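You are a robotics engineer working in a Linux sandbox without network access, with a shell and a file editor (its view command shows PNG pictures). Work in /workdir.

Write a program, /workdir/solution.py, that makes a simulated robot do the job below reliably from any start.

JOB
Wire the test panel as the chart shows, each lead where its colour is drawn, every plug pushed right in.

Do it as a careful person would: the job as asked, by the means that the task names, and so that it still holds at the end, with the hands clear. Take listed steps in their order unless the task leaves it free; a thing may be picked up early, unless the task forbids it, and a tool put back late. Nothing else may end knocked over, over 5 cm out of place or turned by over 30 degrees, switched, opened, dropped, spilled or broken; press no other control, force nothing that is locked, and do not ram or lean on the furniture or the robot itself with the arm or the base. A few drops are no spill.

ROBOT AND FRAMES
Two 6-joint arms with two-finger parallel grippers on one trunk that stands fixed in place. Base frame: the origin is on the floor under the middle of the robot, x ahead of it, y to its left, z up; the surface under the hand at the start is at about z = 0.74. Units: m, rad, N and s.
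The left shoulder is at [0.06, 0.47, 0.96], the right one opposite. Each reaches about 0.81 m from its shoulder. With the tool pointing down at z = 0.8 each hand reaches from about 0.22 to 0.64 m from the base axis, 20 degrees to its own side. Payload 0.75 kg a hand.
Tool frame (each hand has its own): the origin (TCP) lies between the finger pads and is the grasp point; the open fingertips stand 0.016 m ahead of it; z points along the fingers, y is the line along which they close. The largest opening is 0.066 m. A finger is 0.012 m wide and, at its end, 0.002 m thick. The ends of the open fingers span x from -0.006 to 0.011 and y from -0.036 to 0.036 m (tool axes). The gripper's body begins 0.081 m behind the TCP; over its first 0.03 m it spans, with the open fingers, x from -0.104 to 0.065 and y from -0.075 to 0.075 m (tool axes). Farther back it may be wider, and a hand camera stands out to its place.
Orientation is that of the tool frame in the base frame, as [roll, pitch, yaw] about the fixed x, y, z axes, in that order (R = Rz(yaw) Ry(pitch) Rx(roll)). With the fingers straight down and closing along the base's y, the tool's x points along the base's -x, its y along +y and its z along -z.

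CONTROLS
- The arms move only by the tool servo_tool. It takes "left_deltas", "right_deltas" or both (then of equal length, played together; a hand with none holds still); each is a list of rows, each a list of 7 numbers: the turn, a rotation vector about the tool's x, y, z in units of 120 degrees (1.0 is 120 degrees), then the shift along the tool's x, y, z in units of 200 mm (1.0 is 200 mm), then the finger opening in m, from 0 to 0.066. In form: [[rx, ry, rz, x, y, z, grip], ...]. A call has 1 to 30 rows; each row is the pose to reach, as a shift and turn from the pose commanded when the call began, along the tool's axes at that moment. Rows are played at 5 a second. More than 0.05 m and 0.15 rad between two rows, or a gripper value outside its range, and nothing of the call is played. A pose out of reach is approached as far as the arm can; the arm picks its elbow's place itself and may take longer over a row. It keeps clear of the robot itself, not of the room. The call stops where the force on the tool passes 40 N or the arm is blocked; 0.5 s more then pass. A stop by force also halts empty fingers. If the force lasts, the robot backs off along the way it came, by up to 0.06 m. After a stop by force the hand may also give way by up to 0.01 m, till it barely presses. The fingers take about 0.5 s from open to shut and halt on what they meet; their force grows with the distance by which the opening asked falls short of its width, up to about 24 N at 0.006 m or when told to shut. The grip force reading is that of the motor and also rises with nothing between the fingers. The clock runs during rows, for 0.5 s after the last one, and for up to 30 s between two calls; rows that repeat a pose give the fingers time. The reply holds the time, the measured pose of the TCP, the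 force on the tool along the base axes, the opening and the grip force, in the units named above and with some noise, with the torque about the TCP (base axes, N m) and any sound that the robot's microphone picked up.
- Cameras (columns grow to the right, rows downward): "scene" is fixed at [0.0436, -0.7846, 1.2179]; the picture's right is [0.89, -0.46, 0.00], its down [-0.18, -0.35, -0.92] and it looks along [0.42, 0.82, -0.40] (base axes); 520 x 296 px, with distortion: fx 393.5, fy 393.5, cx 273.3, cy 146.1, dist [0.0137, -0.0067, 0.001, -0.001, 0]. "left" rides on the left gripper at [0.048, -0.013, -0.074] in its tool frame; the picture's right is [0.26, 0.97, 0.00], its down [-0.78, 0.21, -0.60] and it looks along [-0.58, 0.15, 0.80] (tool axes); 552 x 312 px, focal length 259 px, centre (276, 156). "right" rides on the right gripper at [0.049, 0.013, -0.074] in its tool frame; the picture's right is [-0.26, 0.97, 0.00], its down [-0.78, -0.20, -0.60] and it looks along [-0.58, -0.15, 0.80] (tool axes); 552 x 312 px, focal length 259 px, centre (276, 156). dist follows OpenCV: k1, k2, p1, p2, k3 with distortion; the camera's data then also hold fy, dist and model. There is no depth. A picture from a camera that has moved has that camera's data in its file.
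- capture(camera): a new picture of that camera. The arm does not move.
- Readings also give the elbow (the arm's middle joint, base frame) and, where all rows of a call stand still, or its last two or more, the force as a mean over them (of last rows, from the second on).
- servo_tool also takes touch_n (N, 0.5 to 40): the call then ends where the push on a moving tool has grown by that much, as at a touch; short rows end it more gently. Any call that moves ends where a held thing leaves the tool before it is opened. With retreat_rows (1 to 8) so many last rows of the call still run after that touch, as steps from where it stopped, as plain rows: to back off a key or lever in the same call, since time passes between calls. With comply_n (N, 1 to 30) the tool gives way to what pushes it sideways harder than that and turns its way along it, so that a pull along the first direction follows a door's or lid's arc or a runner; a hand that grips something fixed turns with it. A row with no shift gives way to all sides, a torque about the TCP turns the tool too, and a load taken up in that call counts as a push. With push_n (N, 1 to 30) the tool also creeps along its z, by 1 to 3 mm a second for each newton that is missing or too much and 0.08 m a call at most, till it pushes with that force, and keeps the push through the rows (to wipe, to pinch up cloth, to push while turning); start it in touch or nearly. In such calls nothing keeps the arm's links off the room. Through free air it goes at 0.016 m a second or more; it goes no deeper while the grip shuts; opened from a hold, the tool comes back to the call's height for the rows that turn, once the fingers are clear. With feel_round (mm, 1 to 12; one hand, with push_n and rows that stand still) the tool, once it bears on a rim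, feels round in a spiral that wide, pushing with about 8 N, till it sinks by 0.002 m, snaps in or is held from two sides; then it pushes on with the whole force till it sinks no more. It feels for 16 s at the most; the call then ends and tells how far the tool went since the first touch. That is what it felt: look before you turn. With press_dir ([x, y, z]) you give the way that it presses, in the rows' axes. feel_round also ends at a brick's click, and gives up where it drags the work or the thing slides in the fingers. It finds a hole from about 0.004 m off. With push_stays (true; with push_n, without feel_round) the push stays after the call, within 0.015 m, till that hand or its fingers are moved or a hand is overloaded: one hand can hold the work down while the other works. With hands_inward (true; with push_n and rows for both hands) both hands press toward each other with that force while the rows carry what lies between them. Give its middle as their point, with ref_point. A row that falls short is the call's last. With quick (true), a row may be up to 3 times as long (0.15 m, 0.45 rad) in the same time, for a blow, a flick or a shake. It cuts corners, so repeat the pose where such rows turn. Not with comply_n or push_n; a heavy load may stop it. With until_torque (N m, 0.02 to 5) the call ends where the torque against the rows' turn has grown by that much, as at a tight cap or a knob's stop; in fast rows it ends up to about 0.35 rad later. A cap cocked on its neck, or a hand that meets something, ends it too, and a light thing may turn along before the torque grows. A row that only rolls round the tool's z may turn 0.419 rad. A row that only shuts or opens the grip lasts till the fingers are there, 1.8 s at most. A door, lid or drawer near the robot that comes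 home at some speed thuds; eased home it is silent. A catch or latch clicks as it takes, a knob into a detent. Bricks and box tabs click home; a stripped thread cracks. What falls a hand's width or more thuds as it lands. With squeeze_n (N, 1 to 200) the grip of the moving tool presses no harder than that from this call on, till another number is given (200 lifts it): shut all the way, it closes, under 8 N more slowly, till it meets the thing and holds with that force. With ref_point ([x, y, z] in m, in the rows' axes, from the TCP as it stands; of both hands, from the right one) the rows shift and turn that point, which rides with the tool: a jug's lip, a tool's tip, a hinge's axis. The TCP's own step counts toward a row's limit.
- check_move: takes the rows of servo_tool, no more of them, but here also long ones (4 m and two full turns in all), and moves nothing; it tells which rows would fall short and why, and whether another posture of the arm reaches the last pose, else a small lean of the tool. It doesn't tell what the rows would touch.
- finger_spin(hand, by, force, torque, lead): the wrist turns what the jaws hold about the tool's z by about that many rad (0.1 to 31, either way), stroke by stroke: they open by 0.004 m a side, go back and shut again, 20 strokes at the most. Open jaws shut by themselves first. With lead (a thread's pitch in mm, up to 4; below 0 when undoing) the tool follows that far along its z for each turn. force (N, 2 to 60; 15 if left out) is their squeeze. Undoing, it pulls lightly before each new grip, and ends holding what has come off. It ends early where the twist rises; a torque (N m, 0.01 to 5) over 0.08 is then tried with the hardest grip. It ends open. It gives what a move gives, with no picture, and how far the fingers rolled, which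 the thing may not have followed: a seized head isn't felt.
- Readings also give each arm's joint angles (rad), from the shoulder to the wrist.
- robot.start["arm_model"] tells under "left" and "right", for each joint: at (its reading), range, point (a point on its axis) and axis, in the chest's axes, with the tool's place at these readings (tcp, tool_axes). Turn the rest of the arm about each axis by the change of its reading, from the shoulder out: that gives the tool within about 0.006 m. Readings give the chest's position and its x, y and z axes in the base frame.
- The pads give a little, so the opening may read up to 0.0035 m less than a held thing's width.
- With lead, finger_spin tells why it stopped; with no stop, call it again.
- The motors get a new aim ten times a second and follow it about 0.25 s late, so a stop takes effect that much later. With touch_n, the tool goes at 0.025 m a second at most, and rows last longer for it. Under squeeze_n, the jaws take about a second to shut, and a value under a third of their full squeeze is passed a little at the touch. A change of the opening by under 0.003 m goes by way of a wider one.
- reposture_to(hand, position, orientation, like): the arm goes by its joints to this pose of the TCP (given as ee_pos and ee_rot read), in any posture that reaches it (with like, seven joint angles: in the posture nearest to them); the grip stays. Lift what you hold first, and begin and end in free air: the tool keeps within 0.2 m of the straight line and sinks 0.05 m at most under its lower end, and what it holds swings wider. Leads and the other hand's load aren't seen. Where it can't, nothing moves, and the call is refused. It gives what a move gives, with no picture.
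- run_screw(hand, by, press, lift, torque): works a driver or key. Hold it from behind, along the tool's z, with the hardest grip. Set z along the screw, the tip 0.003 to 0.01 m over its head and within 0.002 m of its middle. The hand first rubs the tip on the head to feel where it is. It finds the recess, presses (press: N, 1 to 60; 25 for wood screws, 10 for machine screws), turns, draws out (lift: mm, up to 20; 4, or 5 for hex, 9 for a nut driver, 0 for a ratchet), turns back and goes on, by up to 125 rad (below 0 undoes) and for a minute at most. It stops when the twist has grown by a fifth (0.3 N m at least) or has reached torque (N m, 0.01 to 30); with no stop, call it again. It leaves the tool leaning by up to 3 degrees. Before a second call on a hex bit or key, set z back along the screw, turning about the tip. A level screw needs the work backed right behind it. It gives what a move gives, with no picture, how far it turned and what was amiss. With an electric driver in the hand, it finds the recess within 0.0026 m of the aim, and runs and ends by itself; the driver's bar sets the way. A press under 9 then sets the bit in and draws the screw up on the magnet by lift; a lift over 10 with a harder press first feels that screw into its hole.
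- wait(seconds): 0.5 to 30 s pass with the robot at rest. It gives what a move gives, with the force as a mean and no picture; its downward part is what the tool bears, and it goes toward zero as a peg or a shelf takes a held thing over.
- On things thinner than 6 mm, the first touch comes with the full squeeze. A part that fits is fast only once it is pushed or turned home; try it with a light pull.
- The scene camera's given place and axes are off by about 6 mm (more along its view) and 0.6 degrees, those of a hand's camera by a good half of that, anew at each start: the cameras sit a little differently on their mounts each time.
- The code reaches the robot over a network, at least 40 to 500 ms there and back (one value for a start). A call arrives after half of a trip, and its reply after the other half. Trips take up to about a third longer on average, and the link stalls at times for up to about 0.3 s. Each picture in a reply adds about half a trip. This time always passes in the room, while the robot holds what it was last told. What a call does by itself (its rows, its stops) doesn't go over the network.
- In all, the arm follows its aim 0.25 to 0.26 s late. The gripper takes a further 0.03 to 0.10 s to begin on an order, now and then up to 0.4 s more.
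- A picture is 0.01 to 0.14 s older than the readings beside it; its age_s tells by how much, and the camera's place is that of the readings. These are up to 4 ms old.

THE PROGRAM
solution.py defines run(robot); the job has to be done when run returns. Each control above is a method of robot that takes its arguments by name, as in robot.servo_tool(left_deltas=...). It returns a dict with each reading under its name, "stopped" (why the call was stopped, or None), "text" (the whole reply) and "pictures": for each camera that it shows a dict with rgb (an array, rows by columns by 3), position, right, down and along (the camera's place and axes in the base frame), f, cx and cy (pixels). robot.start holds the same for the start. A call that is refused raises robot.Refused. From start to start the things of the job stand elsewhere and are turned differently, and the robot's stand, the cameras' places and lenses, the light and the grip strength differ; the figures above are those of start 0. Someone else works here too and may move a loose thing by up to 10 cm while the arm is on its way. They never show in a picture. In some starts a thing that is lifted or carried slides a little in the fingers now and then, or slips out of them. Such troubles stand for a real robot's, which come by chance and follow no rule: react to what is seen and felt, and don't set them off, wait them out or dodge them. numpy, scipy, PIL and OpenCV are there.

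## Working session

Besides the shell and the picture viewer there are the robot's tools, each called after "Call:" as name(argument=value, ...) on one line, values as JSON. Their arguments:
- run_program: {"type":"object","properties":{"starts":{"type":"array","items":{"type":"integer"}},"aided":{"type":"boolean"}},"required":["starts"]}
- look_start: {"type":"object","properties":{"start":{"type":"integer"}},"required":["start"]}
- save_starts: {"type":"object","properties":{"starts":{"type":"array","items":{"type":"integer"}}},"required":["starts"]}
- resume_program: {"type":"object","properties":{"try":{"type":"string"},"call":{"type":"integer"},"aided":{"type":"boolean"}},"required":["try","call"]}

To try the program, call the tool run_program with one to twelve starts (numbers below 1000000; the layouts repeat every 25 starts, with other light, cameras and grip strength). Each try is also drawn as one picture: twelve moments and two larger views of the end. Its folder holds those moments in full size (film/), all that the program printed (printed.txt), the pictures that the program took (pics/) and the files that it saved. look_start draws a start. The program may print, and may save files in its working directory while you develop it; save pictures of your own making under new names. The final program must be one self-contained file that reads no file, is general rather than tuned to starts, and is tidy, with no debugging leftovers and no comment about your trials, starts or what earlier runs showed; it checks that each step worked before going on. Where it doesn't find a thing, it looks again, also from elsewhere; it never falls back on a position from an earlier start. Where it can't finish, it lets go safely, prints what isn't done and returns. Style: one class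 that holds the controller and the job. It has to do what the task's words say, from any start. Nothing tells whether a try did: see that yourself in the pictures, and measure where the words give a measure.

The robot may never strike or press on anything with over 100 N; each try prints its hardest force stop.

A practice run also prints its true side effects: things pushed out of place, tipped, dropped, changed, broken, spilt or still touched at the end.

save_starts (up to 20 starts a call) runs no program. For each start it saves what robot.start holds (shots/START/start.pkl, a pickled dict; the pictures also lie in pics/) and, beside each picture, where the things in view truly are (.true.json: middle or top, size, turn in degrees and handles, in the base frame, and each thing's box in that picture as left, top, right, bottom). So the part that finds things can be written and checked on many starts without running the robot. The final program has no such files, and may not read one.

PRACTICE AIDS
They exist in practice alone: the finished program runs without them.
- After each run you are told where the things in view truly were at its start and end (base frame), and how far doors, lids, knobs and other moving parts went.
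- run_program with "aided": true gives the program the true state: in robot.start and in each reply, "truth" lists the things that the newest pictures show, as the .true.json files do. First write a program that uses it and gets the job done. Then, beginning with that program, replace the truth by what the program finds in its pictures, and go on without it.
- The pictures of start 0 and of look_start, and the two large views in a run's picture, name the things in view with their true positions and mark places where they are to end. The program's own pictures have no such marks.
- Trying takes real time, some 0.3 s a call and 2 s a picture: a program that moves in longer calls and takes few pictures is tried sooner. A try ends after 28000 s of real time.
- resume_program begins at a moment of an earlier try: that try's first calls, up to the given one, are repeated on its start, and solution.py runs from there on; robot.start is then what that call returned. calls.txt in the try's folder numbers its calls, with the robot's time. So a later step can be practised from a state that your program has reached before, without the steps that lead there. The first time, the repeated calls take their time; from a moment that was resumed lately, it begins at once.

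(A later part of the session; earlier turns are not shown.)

```bash
cd /workdir && ls && wc -l wiring.py dev/*.py && sed -n 1,420p wiring.py
```

```text
dev
lg.py
mk.py
mont.py
off.py
pics
runs
shots
solution.py
start0
t.py
v
wiring.py
  1401 wiring.py
    42 dev/an_fing.py
    19 dev/an_fric.py
    26 dev/an_k.py
    38 dev/an_pose.py
    38 dev/an_pose2.py
   159 dev/base.py
    19 dev/e1.py
     7 dev/e10.py
    13 dev/e11.py
     9 dev/e12.py
    21 dev/e13.py
    17 dev/e14.py
    18 dev/e2.py
    15 dev/e3.py
    28 dev/e4.py
    12 dev/e5.py
    10 dev/e6.py
    16 dev/e7.py
    11 dev/e8.py
    11 dev/e9.py
    52 dev/harness.py
     9 dev/job.py
     2 dev/lib1.py
    59 dev/meas1.py
    59 dev/rings.py
    17 dev/t1.py
    15 dev/t2.py
    14 dev/t3.py
    16 dev/t4.py
    10 dev/t5.py
    16 dev/t_ik.py
  2199 total
"""Wires the test panel as its chart shows, using the two hand cameras."""
from itertools import islice
from types import SimpleNamespace

import cv2
import numpy as np
from scipy.optimize import least_squares, linear_sum_assignment
from scipy.spatial.transform import Rotation

HANDS = ("left", "right")
UP = np.array([0.0, 0.0, 1.0])
JOINTS = [0, 1, 3, 4, 5, 6]
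OPEN = 0.066
EASY = np.array([0, 0, 0, 0, 1, 0])

# The panel, in its own frame: x away from its front, y to the left, z = 0 on its face.
SOCKETS = np.array([[0.056 * row, 0.038 * k, 0.0]
                    for row, ks in ((1, (3, 2, 0.5, -0.5, -2, -3)),
                                    (0, (3, 2, 1, 0, -1, -2, -3)),
                                    (-1, (3, 2, 0, -2, -3))) for k in ks])
RING = 0.0075
FACE = np.array([0.088, 0.142])
PANEL_HEIGHT = 0.042
TEXEL = 0.0005
# The space kept free for the chart behind the panel: its front at the face's level, half width, top.
CHART = (0.135, 0.19, 0.19)

# A plug, by the distance from the tip of its pin.
PIN, BARREL, PLUG = 0.0155, 0.042, 0.052
RADIUS = 0.0059
MIDDLE = (PIN + BARREL) / 2
# Points of its outline: distance from the tip, radius, angle round the axis, end (or 0), weight.
OUTLINE = np.array(
    [[s, r, side * np.pi / 2, 0, weight] for side in (-1, 1) for s, r, weight in
     [(s, RADIUS, 1.0) for s in np.linspace(PIN + 0.002, BARREL - 0.002, 8)]
     + [(s, 0.0018, 0.4) for s in (0.005, 0.009, 0.013)]
     + [(BARREL + 0.01 * s, 0.0039 - 0.0012 * s, 0.6) for s in (0.25, 0.55, 0.85)]]
    + [[s, RADIUS - 0.0002, angle, end, 1.0] for s, end in ((PIN, -1), (BARREL, 1))
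       for angle in (-1.05, -0.85, -0.65, 0.65, 0.85, 1.05)]
    + [[PIN, RADIUS - 0.0002, angle, -1, 0.7] for angle in (-0.45, 0.45)]
    + [[0.0, 0.0004, angle, -1, 1.0] for angle in (-0.3, 0.3)])

# The outline of an open finger's end in the tool frame.
FINGER = np.array([[0.016, 0.0504, -0.02], [0.0091, 0.0332, 0.016],
                   [-0.0008, 0.0329, 0.0155], [-0.0133, 0.0362, -0.02]])

# The hand's parts, each from one cross-section to another: x from, x to, y from, y to, z.
FINGER_PARTS = [((-0.001, 0.009, 0, 0.002, 0.016), (-0.025, 0.027, 0.003, 0.021, -0.045)),
                ((-0.025, 0.025, 0.004, 0.022, -0.056), (-0.02, 0.02, 0.006, 0.026, -0.08))]
BODY_PARTS = [((-0.023, 0.023, -0.075, 0.075, -0.081), (-0.023, 0.023, -0.075, 0.075, -0.103)),
              ((-0.03, 0.03, -0.025, 0.025, -0.12), (-0.03, 0.03, -0.03, 0.03, -0.22)),
              ((-0.098, -0.055, -0.026, 0.026, -0.095), (-0.105, -0.06, -0.026, 0.026, -0.125)),
              ((0.047, 0.062, -0.022, 0.022, -0.073), (0.05, 0.065, -0.022, 0.022, -0.092))]
# The place between the pads where a barrel is held, and the openings used round a plug.
PINCH = np.array([0.004, 0.0, 0.0098])
AROUND, CLEAR = 0.03, 0.022
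# The angle in degrees between the fingers and a plug that has been turned on the panel's edge.
PIVOTED = 45
# The height over the mat at which a lead held by one plug hangs free, and the lane before the panel.
HANGING = 0.36
LANE = -FACE[0] - 0.06

# How far each joint's command leads its reading while it turns up or down.
LAG = np.array([[0.002, 0.007, 0.008, 0.004, 0.002, 0.005],
                [-0.002, -0.020, -0.008, -0.008, -0.007, -0.004]])
# Spread of the joint offsets, the wrist's flex and the camera's mount.
CALIBRATION = np.array([0.025, 0.008, 0.008, 0.06, 0.05, 0.05, 0.012, 0.015, 0.003]
                       + [0.004] * 3 + [0.005] * 3)


def unit(v):
    return v / np.linalg.norm(v, axis=-1, keepdims=True)


def turn(vector):
    return cv2.Rodrigues(np.asarray(vector, float))[0]


def turn_of(matrix):
    return Rotation.from_matrix(matrix).as_rotvec()


def about_z(a):
    c, s = np.cos(a), np.sin(a)
    return np.array([[c, -s, 0], [s, c, 0], [0, 0, 1]])


def about_y(a):
    c, s = np.cos(a), np.sin(a)
    return np.array([[c, 0, s], [0, 1, 0], [-s, 0, c]])


def leaning(azimuth, tilt, camera_up=False):
    """Tool axes with the fingers tilted from straight down toward an azimuth (degrees)."""
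    axes = about_z(np.radians(azimuth)) @ about_y(np.pi - np.radians(tilt))
    return axes @ about_z(np.pi) if camera_up else axes


def sample(image, uv):
    """Bilinear samples of an image at an array of pixel places."""
    flat = np.asarray(uv, np.float32).reshape(-1, 2)
    count = len(flat)
    flat = np.pad(flat, ((0, -count % 256), (0, 0))).reshape(-1, 256, 2)
    out = cv2.remap(image, flat, None, cv2.INTER_LINEAR, borderMode=cv2.BORDER_REPLICATE)
    return out.reshape((-1,) + image.shape[2:])[:count].reshape(uv.shape[:-1] + image.shape[2:])


def skin(parts):
    """Points about a centimetre apart on the surface of parts of the hand."""
    points = []
    for first, last in np.array(parts):
        levels = int(abs(last[4] - first[4]) / 0.011) + 2
        for level, (x0, x1, y0, y1, z) in enumerate(np.linspace(first, last, levels)):
            xs, ys = (np.linspace(a, b, int((b - a) / 0.012) + 2) for a, b in ((x0, x1), (y0, y1)))
            points += [(x, y, z) for x in xs for y in ys
                       if level == 0 or x in (xs[0], xs[-1]) or y in (ys[0], ys[-1])]
    return np.array(points)


class Trouble(Exception):
    """A step did not work out."""


class Wiring:
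    def __init__(self, robot):
        self.robot = robot
        self.reply = robot.start
        self.arms = {hand: self.describe_arm(hand) for hand in HANDS}
        self.panel = None
        self.texture = None
        self.marks = None
        self.leads = []
        self.seated = {}
        self.snaps = 0
        self.skins = skin(FINGER_PARTS), skin(BODY_PARTS)

    def mark(self, name):
        """Hook for development."""

    def note(self, *words, **things):
        """Hook for development."""

    # ------------------------------------------------------------------ arm model

    def describe_arm(self, hand):
        start = self.robot.start
        model = start["arm_model"][hand]
        points = np.array(model["point"])
        upper = points[3] - points[1]
        arm = SimpleNamespace(
            name=hand, side=-model["axis"][0][2], limits=np.array(model["range"])[JOINTS].T,
            shoulder=points[1] + np.round(start["chest position"], 3),
            upper=np.linalg.norm(upper), fore=np.linalg.norm(points[5] - points[3]),
            hand=np.linalg.norm(model["tcp"] - points[5]),
            bend=np.arctan2(np.cross(UP, upper) @ model["axis"][1], upper[2]) - model["at"][1],
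            calibration=np.zeros(len(CALIBRATION)), spread=np.diag(CALIBRATION ** 2),
            drift=np.zeros(6), lag=LAG.copy(), grip=OPEN, white=np.ones(3, np.float32), held=None)
        position, axes = self.reading(arm)
        picture = start["pictures"][hand]
        arm.mount = (axes.T @ (picture["position"] - position), axes.T @ self.camera_axes(picture))
        arm.q = np.array(model["at"])[JOINTS]
        arm.command = (position, axes)
        return arm

    def reading(self, arm):
        return (np.array(self.reply[arm.name + "_ee_pos"]),
                Rotation.from_euler("xyz", self.reply[arm.name + "_ee_rot"]).as_matrix())

    @staticmethod
    def camera_axes(picture):
        u, _, v = np.linalg.svd(np.array([picture[k] for k in ("right", "down", "along")]).T)
        return u @ v

    @staticmethod
    def links(arm, q):
        """Elbow, wrist and TCP, and the axes of the forearm, the wrist and the tool."""
        waist = about_z(-arm.side * q[0])
        fore = waist @ about_y(q[1] + q[2])
        wrist = fore @ about_z(-arm.side * q[3])
        tool = wrist @ about_y(q[4]) @ about_z(-arm.side * q[5])
        elbow = arm.shoulder + arm.upper * (waist @ about_y(q[1] + arm.bend))[:, 2]
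        centre = elbow + arm.fore * fore[:, 2]
        return elbow, centre, centre + arm.hand * tool[:, 2], fore, wrist, tool

    def forward(self, arm, q):
        links = self.links(arm, q)
        return links[2], links[5]

    @staticmethod
    def inverse(arm, position, axes):
        """The joint angles of both wrist postures for a pose; none if it is too far."""
        reach = position - arm.hand * axes[:, 2] - arm.shoulder
        cosine = (reach @ reach - arm.upper ** 2 - arm.fore ** 2) / (2 * arm.upper * arm.fore)
        if abs(cosine) > 1:
            return []
        fold = np.arccos(cosine)
        waist = np.arctan2(reach[1], reach[0])
        lift = (np.arctan2(np.hypot(reach[0], reach[1]), reach[2])
                - np.arctan2(arm.fore * np.sin(fold), arm.upper + arm.fore * cosine))
        w = (about_z(waist) @ about_y(lift + fold)).T @ axes
        return [np.array([-arm.side * waist, lift - arm.bend, fold + arm.bend,
                          -arm.side * np.arctan2(f * w[1, 2], f * w[0, 2]),
                          f * np.arccos(np.clip(w[2, 2], -1, 1)),
                          -arm.side * np.arctan2(f * w[2, 1], -f * w[2, 0])]) for f in (1, -1)]

    def joint_error(self, arm, q, calibration):
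        """True minus read joint angles: offsets, and the wrist's flex under the hand's weight."""
        _, _, _, fore, wrist, tool = self.links(arm, q)
        torque = np.cross(0.08 * tool[:, 2] - 0.01 * tool[:, 0], -8.3 * UP)
        load = np.array([-arm.side * fore[:, 2], wrist[:, 1], -arm.side * tool[:, 2]]) @ torque
        return calibration[:6] + np.r_[0, 0, 0, calibration[6:9] * load]

    def tool_at(self, arm, q, calibration=None):
        calibration = arm.calibration if calibration is None else calibration
        return self.forward(arm, q + self.joint_error(arm, q, calibration))

    @staticmethod
    def camera_mount(arm, calibration=None):
        calibration = arm.calibration if calibration is None else calibration
        return arm.mount[0] + calibration[9:12], turn(calibration[12:]) @ arm.mount[1]

    def camera_at(self, arm, q, calibration=None):
        position, axes = self.tool_at(arm, q, calibration)
        offset, mounting = self.camera_mount(arm, calibration)
        return position + axes @ offset, axes @ mounting

    def tool(self, arm):
        """Where the tool truly is, as far as the model and the last picture tell."""
        position, axes = self.tool_at(arm, arm.q)
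        return position + arm.drift[:3], turn(arm.drift[3:]) @ axes

    def postures(self, arm, position, axes, margin=0.1):
        """Joint readings at which the tool truly has this pose."""
        found = []
        for true in self.inverse(arm, position - arm.drift[:3], turn(-arm.drift[3:]) @ axes):
            q = true - self.joint_error(arm, true, arm.calibration)
            q = true - self.joint_error(arm, q, arm.calibration)
            if (q > arm.limits[0] + margin).all() and (q < arm.limits[1] - margin).all() \
                    and q[2] > 0.45:
                found.append(q)
        return found

    def posture(self, arm, position, axes, near=None, margin=0.03):
        near = arm.q if near is None else near
        found = self.postures(arm, position, axes, margin)
        if not found:
            raise Trouble(f"the {arm.name} arm cannot reach {np.round(position, 3)}")
        return min(found, key=lambda q: np.abs(q - near).sum())

    # --------------------------------------------------------------------- motion

    def call(self, name, **arguments):
        reply = getattr(self.robot, name)(**arguments)
        self.snaps += "snap" in str(reply.get("heard"))
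        if name != "capture":
            self.reply = reply
            for arm in self.arms.values():
                coarse = np.array(reply[arm.name + "_joint angles"])[JOINTS]
                arm.q = self.joints_of(arm, *self.reading(arm), coarse)
        return reply

    def joints_of(self, arm, position, axes, near):
        found = [q for q in self.inverse(arm, position, axes) if np.abs(q - near).max() < 0.1]
        return found[0] if found else near

    def play(self, arm, poses, **options):
        """Commands a list of poses in one call; tells whether the call ran to its end."""
        position, axes = arm.command
        rows = [[float(v) for v in np.r_[turn_of(axes.T @ r) / np.radians(120),
                                         axes.T @ (p - position) / 0.2, arm.grip]]
                for p, r in poses]
        reply = self.call("servo_tool", **{arm.name + "_deltas": rows}, **options)
        arm.command = poses[-1]
        short = any("out of reach" in key for key in reply)
        if reply["stopped"] or short or "push_n" in options:
            arm.command = self.reading(arm)
        if reply["stopped"] and "push_n" not in options:
            raise Trouble(f"the {arm.name} arm was stopped: {reply['stopped']}")
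        return not short

    def follow(self, arm, path, speed=0.2, hold=0, **options):
        """Moves through joint readings, leading each joint by its friction."""
        sense = np.zeros(6)
        now = self.joints_of(arm, *arm.command, arm.q)
        lead, before, poses = now - arm.q, arm.q, []
        for q in path:
            step = q - before
            sense = np.where(np.abs(step) > 4e-4, np.sign(step), sense)
            lead = np.where(sense > 0, arm.lag[0], np.where(sense < 0, arm.lag[1], lead))
            before, last = q, poses[-1] if poses else arm.command
            for count in range(1, 200):
                part = [self.forward(arm, now + (q + lead - now) * (i + 1) / count)
                        for i in range(count)]
                if all(np.linalg.norm(a[0] - b[0]) < min(0.045, speed / 5 + 0.012)
                       and np.trace(a[1].T @ b[1]) > 1 + 2 * np.cos(0.14)
                       for a, b in zip([last] + part, part)):
                    break
            poses += part
            now = q + lead
        poses += [poses[-1]] * hold
        start = arm.q
        for first in range(0, len(poses), 24):
            if not self.play(arm, poses[first:first + 24], **options):
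                return False
        if not options and len(poses) < 8:
            for row, moved in enumerate((arm.q - start > 0.002, arm.q - start < -0.002)):
                seen = np.clip(now - arm.q, LAG[row] - 0.012, LAG[row] + 0.012)
                moved &= sense == 1 - 2 * row
                arm.lag[row, moved] += 0.6 * (seen - arm.lag[row])[moved]
        return True

    def line(self, arm, position, axes=None, speed=0.12, **options):
        """Moves the tool along a straight line."""
        here, now = self.tool(arm)
        twist = turn_of(now.T @ (now if axes is None else axes))
        count = int(max(np.linalg.norm(position - here) * 5 / speed,
                        np.linalg.norm(twist) / 0.1)) + 1
        path = [arm.q]
        for share in np.arange(1, count + 1) / count:
            path.append(self.posture(arm, here + share * (position - here),
                                     now @ turn(share * twist), path[-1]))
        return self.follow(arm, path[1:], speed, **options)

    def swing(self, arm, q):
        """Moves by the joints, easing out at the end."""
        arm.drift = np.zeros(6)
        ease = min(0.5, 0.04 / max(np.abs(q - arm.q).max(), 1e-6))
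        return self.follow(arm, [q + (arm.q - q) * ease, q])

    def set_grip(self, arm, opening, **options):
        arm.grip = opening
        self.play(arm, [arm.command], **options)
        return self.reply[arm.name + "_width"]

    # -------------------------------------------------------------------- cameras

    def look(self, arm):
        """Takes a picture, placed as well as the arm's model and the panel in it allow."""
        picture = self.call("capture", camera=arm.name)["pictures"][arm.name]
        axes = self.camera_axes(picture) @ arm.mount[1].T
        arm.q = self.joints_of(arm, picture["position"] - axes @ arm.mount[0], axes, arm.q)
        rgb = np.ascontiguousarray(picture["rgb"], dtype=np.float32)
        view = SimpleNamespace(arm=arm, q=arm.q, rgb=rgb, grey=rgb.mean(axis=2), f=picture["f"],
                               centre=np.array([picture["cx"], picture["cy"]]) - 0.5, fixed=False,
                               opening=self.reply[arm.name + "_width"], misfit=None)
        view.smooth = cv2.GaussianBlur(rgb, (0, 0), 0.7)
        view.fingers = self.finger_mask(view).astype(np.float32)
        view.position, view.axes = self.camera_at(arm, arm.q)
        if self.texture is not None and not self.fix_on_panel(view):
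            position, axes = self.tool(arm)
            offset, mounting = self.camera_mount(arm)
            view.position, view.axes = position + axes @ offset, axes @ mounting
        return view

    @staticmethod
    def project(view, points, shift=None):
        position, axes = view.position, view.axes
        if shift is not None:
            position, axes = position + shift[:3], turn(shift[3:]) @ axes
        local = (points - position) @ axes
        return local[..., :2] / np.maximum(local[..., 2:], 1e-3) * view.f + view.centre

    @staticmethod
    def rays(view, uv):
        flat = (np.asarray(uv, float) - view.centre) / view.f
        return np.concatenate([flat, np.ones_like(flat[..., :1])], axis=-1) @ view.axes.T

    def on_level(self, view, uv, height):
        """Where the rays of pixels meet a level plane, and their depths there."""
        rays = self.rays(view, uv)
        depth = (height - view.position[2]) / np.minimum(rays[..., 2], -1e-3)
        return view.position + rays * depth[..., None], depth

    @staticmethod
    def inside(view, uv, margin=0):
        return ((uv >= margin) & (uv <= np.array(view.grey.shape[::-1]) - 1 - margin)).all(axis=-1)

    def hand_view(self, view):
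        """The same picture with its camera placed in the tool frame."""
        local = SimpleNamespace(**vars(view))
        local.position, local.axes = self.camera_mount(view.arm)
        return local

    def finger_mask(self, view):
        """The pixels that the fingers may cover."""
        mask = np.zeros(view.grey.shape, np.uint8)
        local = self.hand_view(view)
        body = np.array([[0.011, 0.0, 0.018], [-0.003, 0.0, 0.018], [0.018, 0.019, -0.02],
                         [-0.016, 0.0, -0.02], [0.018, 0.0, -0.02], [-0.022, 0.0, -0.05]])
        base = np.array([[x, y, z] for x in (-0.02, 0.021) for y, z in
                         ((0.0, -0.03), (0.024, -0.028), (0.04, -0.04), (0.04, -0.06), (0.0, -0.06))])
        for side in (-1, 1):
            for part in (body, base):
                uv = self.project(local, (part + [0, view.opening / 2, 0]) * [1, side, 1])
                cv2.fillConvexPoly(mask, cv2.convexHull(np.round(uv).astype(np.int32)), 1)
        return mask > 0

    # ---------------------------------------------------------------------- panel

    def on_panel(self, points, panel=None):
        panel = self.panel if panel is None else panel
        return points @ about_z(panel[3]).T + panel[:3]

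    def find_rings(self, view):
        """Centres and long diameters of dark ellipses on a light ground."""
        grey = cv2.resize(view.grey, None, fx=2, fy=2, interpolation=cv2.INTER_CUBIC)
        shade = grey / (cv2.morphologyEx(grey, cv2.MORPH_CLOSE, np.ones((75, 75), np.uint8)) + 5)
        rings = []
        for level in (0.6, 0.45, 0.75):
            outlines, tree = cv2.findContours((shade < level).astype(np.uint8),
                                              cv2.RETR_CCOMP, cv2.CHAIN_APPROX_NONE)
            for outline, links in zip(outlines, tree[0] if outlines else []):
                if links[3] >= 0 or len(outline) < 24:
                    continue
                (u, v), (short, long), _ = cv2.fitEllipse(outline)
                ring = np.array([u / 2 - 0.25, v / 2 - 0.25, long / 2])
                if 6 < short and long < min(100, 3.5 * short) \
                        and abs(cv2.contourArea(outline) / (np.pi * short * long / 4) - 1) < 0.035 \
                        and all(np.linalg.norm(ring[:2] - other[:2]) > 3 for other in rings):
                    rings.append(ring)
```

```bash
cd /workdir && sed -n 420,900p wiring.py
```

```text
                    rings.append(ring)
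        return np.array(rings).reshape(-1, 3)

    @staticmethod
    def match_layout(flat, pixels, slack, tolerance):
        """Matches spots to the sockets: their numbers, their pixels and the mapping, or None.

        flat holds the spots as complex numbers, roughly to the panel's scale and turn.
        """
        layout = SOCKETS @ [1, 1j, 0]
        pairs = np.array([(a, b) for a in range(len(layout)) for b in range(len(layout))
                          if 0 < abs(layout[a] - layout[b]) < 0.08])
        guesses = {}
        for i, j in zip(*np.triu_indices(len(flat), 1)):
            factor = (flat[j] - flat[i]) / (layout[pairs[:, 1]] - layout[pairs[:, 0]])
            likely = (np.abs(np.log(np.abs(factor))) < slack) & (np.abs(np.angle(factor)) < 0.9)
            for k, a in zip(factor[likely], pairs[likely, 0]):
                gaps = np.abs((flat[i] + k * (layout - layout[a]))[:, None] - flat)
                hits = np.where(gaps.min(axis=1) < 0.011 * abs(k))[0]
                if len(hits) >= 6:
                    guesses[tuple(hits), tuple(gaps.argmin(axis=1)[hits])] = len(hits)
        fits = []
        for numbers, which in sorted(guesses, key=guesses.get)[-40:]:
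            mapping = cv2.findHomography(SOCKETS[list(numbers), :2], pixels[list(which)])[0]
            if mapping is not None:
                uv = cv2.perspectiveTransform(SOCKETS[None, :, :2], mapping)[0]
                gaps = np.linalg.norm(uv[:, None] - pixels, axis=2)
                hits = np.where(gaps.min(axis=1) < tolerance)[0]
                if len(set(gaps.argmin(axis=1)[hits])) == len(hits):
                    fits.append((hits, pixels[gaps.argmin(axis=1)[hits]], uv))
        fits.sort(key=lambda fit: -len(fit[0]))
        if not fits or len(fits[0][0]) < 7:
            return None
        numbers, places, uv = fits[0]
        if any(len(other[0]) == len(numbers) and np.abs(other[2] - uv)[numbers].max() > 10
               for other in fits[1:]):
            return None
        return fits[0]

    def match_rings(self, view):
        """Tells which sockets a picture shows: their numbers and their pixels."""
        rings = self.find_rings(view)
        rays = self.rays(view, rings[:, :2])
        level = view.position[2] + rays[:, 2] * 2 * RING * view.f / rings[:, 2]
        pixels = rings[(rays[:, 2] < -0.2) & (np.abs(level - 0.8) < 0.09), :2]
        match = self.match_layout(self.on_level(view, pixels, 0.8)[0] @ [1, 1j, 0], pixels, 0.3, 1.5)
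        return match and match[:2]

    def finger_outline(self, views):
        """Pixels on the edges of the open fingers' ends, each with the edge that it lies on."""
        light = np.percentile([view.grey for view in views], 80, axis=0).astype(np.float32)
        light = cv2.GaussianBlur(np.minimum(light, 170), (0, 0), 0.7)
        local = self.hand_view(views[0])
        edges = [(FINGER[a] * [1, side, 1], FINGER[a + 1] * [1, side, 1], side)
                 for side in (-1, 1) for a in range(3)]
        shares = (np.linspace(0.45, 0.92, 8), np.linspace(0.25, 0.75, 5), np.linspace(0.08, 0.55, 8))
        points = np.array([a + s * (b - a) for k, (a, b, _) in enumerate(edges) for s in shares[k % 3]])
        along = np.array([self.project(local, b) - self.project(local, a)
                          for k, (a, b, _) in enumerate(edges) for _ in shares[k % 3]])
        normals = unit(along[:, ::-1] * [1, -1]) * -np.sign(points[:, 1:2])
        grid = np.arange(-0.012, 0.0121, 0.001)
        shifts = np.array(np.meshgrid(grid, grid[6:-6], grid)).reshape(3, -1).T
        uv = self.project(local, points - shifts[:, None])
        contrast = (sample(light, uv + 2 * normals) - sample(light, uv - 2 * normals)).mean(axis=1)
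        uv = uv[contrast.argmax()]
        steps = np.arange(-5, 5.01, 0.25)
        slope = np.gradient(sample(light, uv[:, None] + steps[:, None] * normals[:, None]), axis=1)
        weights = np.maximum(slope - 0.5 * slope.max(axis=1, keepdims=True), 0) + 1e-9
        places = uv + normals * (weights @ steps / weights.sum(axis=1))[:, None]
        return points, normals, places

    def calibrate(self, views):
        """Fits the panel's place and both arms' errors to the sockets and fingers seen."""
        outlines = {hand: self.finger_outline([v for v in views if v.arm.name == hand])
                    for hand in HANDS}
        size = len(CALIBRATION)

        def residuals(x):
            out = []
            for k, hand in enumerate(HANDS):
                arm, calibration = self.arms[hand], x[4 + k * size:4 + (k + 1) * size]
                for view in views:
                    if view.arm is arm and view.rings:
                        view.position, view.axes = self.camera_at(arm, view.q, calibration)
                        uv = self.project(view, self.on_panel(SOCKETS[view.rings[0]], x[:4]))
                        out.append((uv - view.rings[1]).ravel() * 3 / np.sqrt(len(uv)))
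                points, normals, places = outlines[hand]
                local = self.hand_view(next(v for v in views if v.arm is arm))
                local.position, local.axes = self.camera_mount(arm, calibration)
                out.append(((self.project(local, points) - places) * normals).sum(axis=1) * 0.7)
                out.append(calibration / CALIBRATION)
            return np.concatenate(out)

        fit = least_squares(residuals, np.r_[self.panel, np.zeros(2 * size)], loss="soft_l1",
                            x_scale=np.r_[[0.01] * 4, CALIBRATION, CALIBRATION], max_nfev=30)
        self.panel = fit.x[:4]
        for k, hand in enumerate(HANDS):
            part = slice(4 + k * size, 4 + (k + 1) * size)
            self.arms[hand].calibration = fit.x[part].copy()
            self.arms[hand].spread = 4 * np.linalg.inv(fit.jac[:, part].T @ fit.jac[:, part])
        self.note("calibrated", self.panel, np.sqrt(np.mean(fit.fun ** 2)), np.abs(fit.fun).max())
        for view in views:
            view.position, view.axes = self.camera_at(view.arm, view.q)
            if view.rings:
                self.place_view(view, self.on_panel(SOCKETS[view.rings[0]]), view.rings[1],
                                np.diag([0.002] * 3 + [0.01] * 3) ** 2)

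    def place_view(self, view, points, uv, spread, start=None):
        """Shifts a picture's camera so that known points fall on their pixels."""
        shift, prior = np.zeros(6) if start is None else start, np.linalg.inv(spread)
        for softness in (4.0, 2.0, 1.0, 0.5, 0.4, 0.4):
            base = self.project(view, points, shift)
            jacobian = np.stack([(self.project(view, points, shift + d) - base).ravel() / 1e-5
                                 for d in np.eye(6) * 1e-5], axis=1)
            gaps = np.linalg.norm(uv - base, axis=1)
            weights = np.repeat(1 / (1 + (gaps / softness) ** 2) ** 2, 2) / (0.6 * softness) ** 2
            information = jacobian.T * weights @ jacobian + prior
            shift += np.linalg.solve(information,
                                     jacobian.T * weights @ (uv - base).ravel() - prior @ shift)
        view.position, view.axes = view.position + shift[:3], turn(shift[3:]) @ view.axes
        return shift, np.linalg.inv(information), gaps < 0.9

    def face_points(self):
        x, y = np.meshgrid(*(np.arange(-half, half, TEXEL) for half in FACE), indexing="ij")
        return np.stack([x, y, np.zeros_like(x)], axis=-1)

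    def learn_texture(self, views):
        """Joins the pictures to a flat map of the panel's print, and picks marks on it."""
        points = self.on_panel(self.face_points())
        layers, weights = [], []
        for view in views:
            uv = self.project(view, points)
            flat = sample(view.grey, uv)
            free = cv2.erode((self.inside(view, uv) & (sample(
                self.finger_mask(view).astype(np.float32), uv) == 0)).astype(np.uint8), np.ones((9, 9)))
            paper = cv2.GaussianBlur(cv2.morphologyEx(flat, cv2.MORPH_CLOSE, np.ones((41, 41))), (0, 0), 6)
            layers.append(flat / (paper + 1))
            sight = view.position - points
            weights.append(free * (sight[..., 2] / np.linalg.norm(sight, axis=2) ** 3) ** 2)
        layers, weights = np.array(layers), np.array(weights)
        order = layers.argsort(axis=0)
        share = np.take_along_axis(weights, order, 0).cumsum(axis=0)
        median = np.take_along_axis(np.take_along_axis(layers, order, 0),
                                    (share >= share[-1] / 2).argmax(axis=0)[None], 0)
        weights = weights * np.exp(-((layers - median) / 0.25) ** 2)
        total = weights.sum(axis=0)
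        self.texture = np.where(total > 0, (layers * weights).sum(axis=0) / (total + 1e-12),
                                1).astype(np.float32)
        usable = cv2.erode((total > 0).astype(np.uint8), np.ones((37, 37)), borderValue=0)
        for socket in SOCKETS:
            cv2.circle(usable, tuple(int(v) for v in ((socket[:2] + FACE) / TEXEL)[::-1]), 24, 0, -1)
        corners = cv2.goodFeaturesToTrack(cv2.GaussianBlur(self.texture, (0, 0), 1.5), 70, 0.04, 20,
                                          mask=usable, blockSize=17)[:, 0, ::-1]
        self.marks = np.vstack([SOCKETS, np.c_[corners * TEXEL - FACE, np.zeros(len(corners))]])

    def match_marks(self, view, reach):
        """Finds the panel's marks within some pixels of where they are expected."""
        height, width = view.grey.shape
        corners = np.array([[0, 0], [0.05, 0], [0.05, 0.05], [0, 0.05]])
        centre = np.clip(((self.on_level(view, [width / 2, height / 8], self.panel[2])[0]
                           - self.panel[:3]) @ about_z(self.panel[3]))[:2], -FACE, FACE)
        local = (self.on_panel(np.c_[corners + centre, np.zeros(4)]) - view.position) @ view.axes
        plane = np.c_[(local[1] - local[0]) / 0.05, (local[3] - local[0]) / 0.05, local[0]]
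        plane = plane @ [[0, TEXEL, -FACE[0] - centre[0]], [TEXEL, 0, -FACE[1] - centre[1]], [0, 0, 1]]
        lens = np.array([[3 * view.f, 0, 3 * view.centre[0] + 1], [0, 3 * view.f, 3 * view.centre[1] + 1],
                         [0, 0, 1]])
        drawn = cv2.warpPerspective(self.texture, lens @ plane, (3 * width, 3 * height), borderValue=1)
        drawn = cv2.GaussianBlur(cv2.resize(drawn, (width, height), interpolation=cv2.INTER_AREA), (0, 0), 0.8)
        grey = cv2.GaussianBlur(view.grey, (0, 0), 0.6)
        covered = self.finger_mask(view)
        points, places = [], []
        for number, point in enumerate(self.on_panel(self.marks)):
            sight = view.position - point
            depth = -sight @ view.axes[:, 2]
            if number in self.seated or depth < 0.04 or sight[2] < 0.2 * np.linalg.norm(sight):
                continue
            uv = self.project(view, point)
            box = self.project(view, point + 0.009 * np.array([[1, 0, 0], [0, 1, 0], [0.7, 0.7, 0], [0.7, -0.7, 0]]))
            a, b = np.clip(np.abs(box - uv).max(axis=0), 5, 26).astype(int)
            u, v = np.round(uv).astype(int)
            if not (a < u < width - a - 1 and b < v < height - b - 1) \
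                    or covered[v - b:v + b + 1, u - a:u + a + 1].mean() > 0.1:
                continue
            left, top = max(u - a - reach, 0), max(v - b - reach, 0)
            score = cv2.matchTemplate(grey[top:v + b + reach + 1, left:u + a + reach + 1],
                                      drawn[v - b:v + b + 1, u - a:u + a + 1], cv2.TM_CCOEFF_NORMED)
            _, best, _, (i, j) = cv2.minMaxLoc(score)
            if best > 0.72 and 0 < i < score.shape[1] - 1 and 0 < j < score.shape[0] - 1:
                patch = score[j - 1:j + 2, i - 1:i + 2]
                slope = np.array([patch[1, 2] - patch[1, 0], patch[2, 1] - patch[0, 1]]) / 2
                cross = (patch[2, 2] + patch[0, 0] - patch[0, 2] - patch[2, 0]) / 4
                bend = np.array([[patch[1, 2] + patch[1, 0] - 2 * best, cross],
                                 [cross, patch[2, 1] + patch[0, 1] - 2 * best]]) - 1e-4 * np.eye(2)
                fine = np.clip(-np.linalg.solve(bend, slope), -1, 1)
                points.append(point)
                places.append(uv + [left + i + a - u, top + j + b - v] + fine)
        return np.array(points).reshape(-1, 3), np.array(places).reshape(-1, 2)

    def fix_on_panel(self, view):
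        """Places a picture by the panel's print, and lets the arm's model learn from it."""
        arm = view.arm
        guess = (view.position, view.axes)
        columns = []
        for change in np.diag(CALIBRATION * 1e-3):
            position, axes = self.camera_at(arm, view.q, arm.calibration + change)
            columns.append(np.r_[position - guess[0], turn_of(axes @ guess[1].T)] / change.max())
        jacobian = np.array(columns).T
        spread = jacobian @ arm.spread @ jacobian.T + np.diag([0.0015] * 3 + [0.007] * 3) ** 2
        points, uv = self.match_marks(view, 14)
        if len(points) < 4:
            return False
        gaps = uv - self.project(view, points)
        votes = np.linalg.norm(gaps[:, None] - gaps, axis=2) < 4
        agreed = votes[votes.sum(axis=1).argmax()]
        if agreed.sum() < 4:
            return False
        ray = unit(self.rays(view, uv[agreed])).mean(axis=0)
        view.axes = turn(np.cross(ray, unit(points[agreed] - view.position).mean(axis=0))) @ view.axes
        self.place_view(view, points, uv, 4 * spread)
        points, uv = self.match_marks(view, 4)
        if len(points) >= 4:
            self.place_view(view, points, uv, 4 * spread)
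            start = np.r_[view.position - guess[0], turn_of(view.axes @ guess[1].T)]
            good = np.linalg.norm(self.project(view, points) - uv, axis=1) < 1.2
        if len(points) < 4 or good.sum() < max(4, 0.5 * len(good)):
            view.position, view.axes = guess
            return False
        view.position, view.axes = guess
        shift, remaining, good = self.place_view(view, points[good], uv[good], spread, start)
        gain = arm.spread @ jacobian.T @ np.linalg.inv(spread)
        arm.calibration = arm.calibration + 0.5 * gain @ shift
        arm.spread = arm.spread - 0.3 * gain @ (spread - remaining) @ gain.T
        offset, mounting = self.camera_mount(arm)
        axes = view.axes @ mounting.T
        model = self.tool_at(arm, view.q)
        arm.drift = np.r_[view.position - axes @ offset - model[0], turn_of(axes @ model[1].T)]
        view.fixed = True
        self.note("fix", arm.name, good.sum(), len(points), 1000 * shift[:3], np.degrees(shift[3:]),
                  np.sqrt(np.mean((self.project(view, points) - uv) ** 2)))
        return True

    def park(self, arm):
        self.swing(arm, self.posture(arm, np.array([0.3, 0.38 * arm.side, 1.0]), leaning(0, 0), EASY))

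    def look_from(self, arm, position, axes):
        """Takes a picture from a pose, or from the nearest one toward the shoulder in reach."""
        inward = unit((arm.shoulder - position) * [1, 1, 0])
        while not self.postures(arm, position, axes) and position @ inward < arm.shoulder @ inward:
            position = position + 0.01 * inward
        self.swing(arm, self.posture(arm, position, axes, EASY))
        return self.look(arm)

    def survey(self):
        """Finds the panel, calibrates both arms on it and maps its print."""
        views = []

        def glance(arm, position, axes):
            view = self.look_from(arm, position, axes)
            view.rings = self.match_rings(view)
            views.append(view)
            self.note("glance", arm.name, view.rings and view.rings[0])
            return view

        left, right = self.arms["left"], self.arms["right"]
        self.park(right)
        for x, y in ((0.36, 0.05), (0.40, 0.12), (0.32, -0.03), (0.30, 0.15), (0.26, 0.05)):
            view = glance(left, np.array([x, y, 0.98]), leaning(-45, 0))
            if view.rings:
                break
        else:
            raise Trouble("the panel was not found")
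        numbers, uv = view.rings
        self.panel = least_squares(
            lambda x: (self.project(view, self.on_panel(SOCKETS[numbers], x)) - uv).ravel(),
            np.r_[self.on_level(view, uv, 0.8)[0].mean(axis=0), 0]).x
        for arm in (left, right):
            for azimuth, tilt, up, offset in ((10, 15, False, (-0.12, 0.02, 0.14)),
                                              (45, 5, False, (-0.06, 0.07, 0.14)),
                                              (75, 15, False, (-0.02, 0.12, 0.13)),
                                              (100, 20, True, (-0.01, 0.0, 0.16)),
                                              (90, 45, True, (0.01, 0.07, 0.15))):
                glance(arm, self.panel[:3] + np.array(offset) * [1, arm.side, 1],
                       leaning(-arm.side * azimuth, tilt, up))
            self.park(arm)
        self.calibrate(views)
        self.learn_white(views)
        self.learn_texture([view for view in views if view.rings])
        return views

    # ---------------------------------------------------------------------- chart

    def learn_white(self, views):
        """Takes each camera's colour cast from the panel's white face."""
        points = self.on_panel(self.face_points()[::8, ::8])
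        for arm in self.arms.values():
            pixels = []
            for view in views:
                if view.arm is arm:
                    uv = self.project(view, points)
                    pixels.append(sample(view.rgb, uv)[self.inside(view, uv)])
            pixels = np.vstack(pixels)
            pixels = pixels[(pixels.min(axis=1) > 130) & (pixels.max(axis=1) < 245)]
            arm.white = np.median(pixels / pixels.mean(axis=1, keepdims=True), axis=0).astype(np.float32)

    def chart_dots(self, view):
        """The colours drawn on the chart's sockets, for those that a picture shows."""
        tint = view.smooth / view.arm.white
        strong = (np.ptp(tint, axis=2) > 0.2 * tint.max(axis=2) + 10).astype(np.uint8)
        strong = cv2.morphologyEx(strong, cv2.MORPH_OPEN, cv2.getStructuringElement(cv2.MORPH_ELLIPSE, (7, 7)))
        _, _, stats, pixels = cv2.connectedComponentsWithStats(strong)
        pixels = pixels[(stats[:, 2:4].max(axis=1) < 26) & (stats[:, 4] > 0.6 * stats[:, 2] * stats[:, 3])]
        board = about_z(self.panel[3]) @ about_y(-1.1)
        rays = self.rays(view, pixels) @ board
        behind = (self.on_panel(np.array([FACE[0] + 0.05, 0, 0])) - view.position) @ board[:, 2]
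        ahead = rays[:, 2] < -0.3
        flat = (rays[ahead] * behind / rays[ahead, 2:]) @ [1, 1j, 0]
        match = self.match_layout(flat, pixels[ahead], 0.7, 2.0)
        if not match or len(match[0]) < 9:
            return {}
        covered = cv2.dilate(self.finger_mask(view).astype(np.float32), np.ones((9, 9)))
        around = np.array([(u, v) for u in (-1.5, 0, 1.5) for v in (-1.5, 0, 1.5)])
        paper = np.percentile(sample(view.grey, match[1][:, None] + 8 * around), 85)
        return {number: np.median(sample(view.rgb, uv + around), axis=0) / view.arm.white * 230 / paper
                for number, uv in enumerate(match[2])
                if self.inside(view, uv, 6) and sample(covered, uv) == 0}

    def read_chart(self):
        """Reads from the chart which two sockets each colour joins."""
        seen = {}
        for hand, azimuth, tilt, offset in (
                ("left", 0, 25, (-0.04, 0.05, 0.18)), ("left", -20, 40, (-0.06, 0.06, 0.17)),
                ("left", -20, 30, (-0.04, 0.12, 0.19)), ("left", -10, 35, (-0.08, 0.0, 0.2)),
                ("right", 20, 40, (-0.06, -0.06, 0.17)), ("right", 0, 25, (-0.04, -0.05, 0.18))):
            arm = self.take_turn(hand)
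            view = self.look_from(arm, self.on_panel(np.array(offset)), leaning(azimuth, tilt))
            for number, colour in self.chart_dots(view).items():
                seen.setdefault(number, []).append(colour)
            if len(seen) < len(SOCKETS):
                continue
            colours = {number: np.median(seen[number], axis=0) for number in seen}
            gaps = sorted((np.linalg.norm(colours[a] - colours[b]), a, b)
                          for a in colours for b in colours if a < b)
            self.leads = []
            for gap, a, b in gaps:
                if gap < 40 and a in colours and b in colours:
                    colour = (colours.pop(a) + colours.pop(b)) / 2
                    self.leads.append(SimpleNamespace(sockets=(a, b), colour=colour.astype(np.float32),
                                                      place=None))
            if not colours:
                return
        raise Trouble("the chart could not be read")

    def take_turn(self, hand):
        """Moves the other arm out of this one's way."""
        for arm in self.arms.values():
            if arm.name != hand and arm.side * self.tool(arm)[0][1] < 0.35:
                self.park(arm)
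        return self.arms[hand]

    # ---------------------------------------------------------------------- plugs

    def outline(self, view, tip, axis):
        """Pixels, outward normals and weights of the outline of plugs (the axis points rearward)."""
        along, radius, angle, end, weight = OUTLINE.T
        tip, axis = tip[..., None, :], axis[..., None, :]
        ahead = ((view.position - tip) * axis).sum(axis=-1)
        toward = view.position - tip - ahead[..., None] * axis
        distance = np.linalg.norm(toward, axis=-1)
        toward = toward / distance[..., None]
        aside = np.cross(axis, toward)
        angle = np.where(end == 0, np.sign(angle) * np.arccos(np.minimum(radius / distance, 1)),
                         np.where(end * (ahead - along) > 0, np.pi - angle, angle))[..., None]
        radial = np.cos(angle) * toward + np.sin(angle) * aside
        points = tip + along[:, None] * axis + radius[:, None] * radial
        tangent = np.where(end[:, None] == 0, axis, np.cross(axis, radial))
        uv = self.project(view, points)
        normals = unit((self.project(view, points + 1e-4 * tangent) - uv)[..., ::-1] * [1, -1] + 1e-9)
        outward = uv - self.project(view, tip + np.clip(along - end, PIN + 0.008, BARREL - 0.008)[:, None] * axis)
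        outward = np.where(end[:, None] == 0, self.project(view, points + 1e-4 * radial) - uv, outward)
        normals *= np.sign((normals * outward).sum(axis=-1, keepdims=True))
        past = np.clip(along, PIN, BARREL) - along
        hidden = (past * (ahead - along) > 0) & (np.abs(past) * distance < RADIUS * np.abs(ahead - along))
        return uv, normals, weight * ~hidden * self.inside(view, uv, 2)

    def outline_score(self, view, tip, axis, reach=1.5):
        """How much of such an outline the picture shows, from 0 to 1."""
        uv, normals, weights = self.outline(view, tip, axis)
        step = np.linalg.norm(sample(view.smooth, uv + reach * normals)
                              - sample(view.smooth, uv - reach * normals), axis=-1)
        return (weights * step / (step + 25)).sum(axis=-1) / OUTLINE[:, 4].sum()

    def fit_plug(self, views, tip, axis, spread):
        """Moves a guessed plug onto the edges in pictures.

        The spread is that of the barrel's middle and of the axis, as a 6 x 6 matrix.
        """
        start = np.r_[tip + MIDDLE * axis, axis]
        prior = np.linalg.inv(spread + 1e-12 * np.eye(6))
        prior[3:, 3:] += 1e4 * np.outer(axis, axis)
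        state, steps = start.copy(), np.arange(-6, 6.01, 0.5)
        for softness in (3.0, 2.0, 1.5, 1.0, 0.8, 0.6, 0.6):
            trials = state + np.vstack([np.zeros(6), 1e-5 * np.eye(6)])
            axes = unit(trials[:, 3:])
            information, pull, support = prior.copy(), prior @ (start - state), []
            for view in views:
                uv, normals, weights = self.outline(view, trials[:, :3] - MIDDLE * axes, axes)
                jacobian = ((uv[1:] - uv[0]) * normals[0]).sum(axis=-1).T / 1e-5
                profile = sample(view.smooth, uv[0, :, None] + steps[:, None] * normals[0, :, None])
                slope = np.linalg.norm(profile[:, 2:] - profile[:, :-2], axis=-1)
                peak = (slope[:, 1:-1] >= slope[:, 2:]) & (slope[:, 1:-1] >= slope[:, :-2])
                merit = peak * np.sqrt(slope[:, 1:-1]) * np.exp(-0.25 * (steps[2:-2] / softness) ** 2)
                best = merit.argmax(axis=1)
                a, b, c = (slope[np.arange(len(best)), best + k] for k in range(3))
                gaps = steps[best + 2] + np.clip(0.25 * (c - a) / (2 * b - a - c + 1e-6), -0.25, 0.25)
                sure = weights[0] * b ** 2 / (b ** 2 + 50) / (1 + (gaps / softness) ** 2) ** 2
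                information += jacobian.T * sure @ jacobian / softness ** 2
                pull += jacobian.T @ (sure * gaps) / softness ** 2
                support.append(sure.sum() / OUTLINE[:, 4].sum())
            state += np.linalg.solve(information, pull)
        axis = unit(state[3:])
        return SimpleNamespace(tip=state[:3] - MIDDLE * axis, middle=state[:3], axis=axis,
                               support=np.array(support), spread=np.linalg.inv(information))

    def likeness(self, view, lead):
        """For each pixel, how much it looks like a lead's colour in some light or shade."""
        if view.misfit is None:
            pixels = view.smooth / view.arm.white
            brightness = pixels.max(axis=2) + 40
            view.misfit = {}
            for other in self.leads:
                colour = other.colour
                shade = np.clip(pixels @ colour / (colour @ colour), 0.4 if colour.min() > 150 else 0.15, 1.25)
                gap = pixels - shade[..., None] * colour
                gap -= np.clip(gap.mean(axis=2, keepdims=True), 0, 12)
                view.misfit[other.sockets] = np.sqrt(np.einsum("ijk,ijk->ij", gap, gap)) / brightness
        own = view.misfit[lead.sockets]
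        rival = np.min([misfit for key, misfit in view.misfit.items() if key != lead.sockets], axis=0)
        like = np.exp(-(own / 0.13) ** 2) / (1 + np.exp(np.clip((own - rival) / 0.02 - 2, -9, 9)))
        return like.astype(np.float32)

    def behind_panel(self, eye, points):
        eye, points = ((p - self.panel[:3]) @ about_z(self.panel[3]) for p in (eye, points))
        share = np.clip(points[..., 2:] / (points[..., 2:] - eye[2] - 1e-9), 0, 1)
        crossing = np.abs(points + share * (eye - points))[..., :2]
        return (points[..., 2] < 0) & (crossing < FACE).all(axis=-1)

    def hidden(self, view, points):
        """Which points a picture cannot show, being outside it or behind a finger or the panel."""
        uv = self.project(view, points)
        return (~self.inside(view, uv, 2) | (sample(view.fingers, uv) > 0)
                | self.behind_panel(view.position, points))

    @staticmethod
    def find_bars(view, like):
        """Short bars of a colour: strength, pixel, angle and width of each, the strongest first."""
        bars = []
        for width in (9, 12, 16, 21, 28):
            small, tone = (cv2.resize(image, None, fx=8 / width, fy=8 / width, interpolation=cv2.INTER_AREA)
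                           for image in (view.smooth, like))
            tone = cv2.blur(tone, (5, 5))
            rows, columns = np.nonzero(tone > 0.35)
            if not len(rows):
                continue
            small = cv2.GaussianBlur(small, (0, 0), 0.8)
            spots = np.c_[columns, rows].astype(np.float32)
            angles = np.arange(12) * np.pi / 12
            strength = []
            for angle in angles:
                along, across = np.array([[np.cos(angle), np.sin(angle)], [-np.sin(angle), np.cos(angle)]])
                offsets = np.array([-3.5, 0, 3.5])[:, None, None] * along + np.array([-6, -2, 2, 6])[:, None] * across
                c = sample(small, spots[:, None, None] + offsets)
                gaps = c[:, :, [0, 0, 3, 3]] - c[:, :, [1, 2, 1, 2]]
                edge = np.sqrt(np.einsum("ijkl,ijkl->ijk", gaps, gaps).min(axis=2))
                strength.append((edge / (edge + 30)).mean(axis=1))
            merit = np.zeros(tone.shape, np.float32)
            merit[rows, columns] = np.max(strength, axis=0) * tone[rows, columns]
            peaks = ((merit == cv2.dilate(merit, np.ones((7, 7)))) & (merit > 0.12))[rows, columns]
            bars += [(merit[rows[k], columns[k]], (spots[k] + 0.5) * width / 8 - 0.5,
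                      angles[np.argmax([row[k] for row in strength])], width) for k in np.nonzero(peaks)[0]]
        return sorted(bars, key=lambda bar: -bar[0])
```

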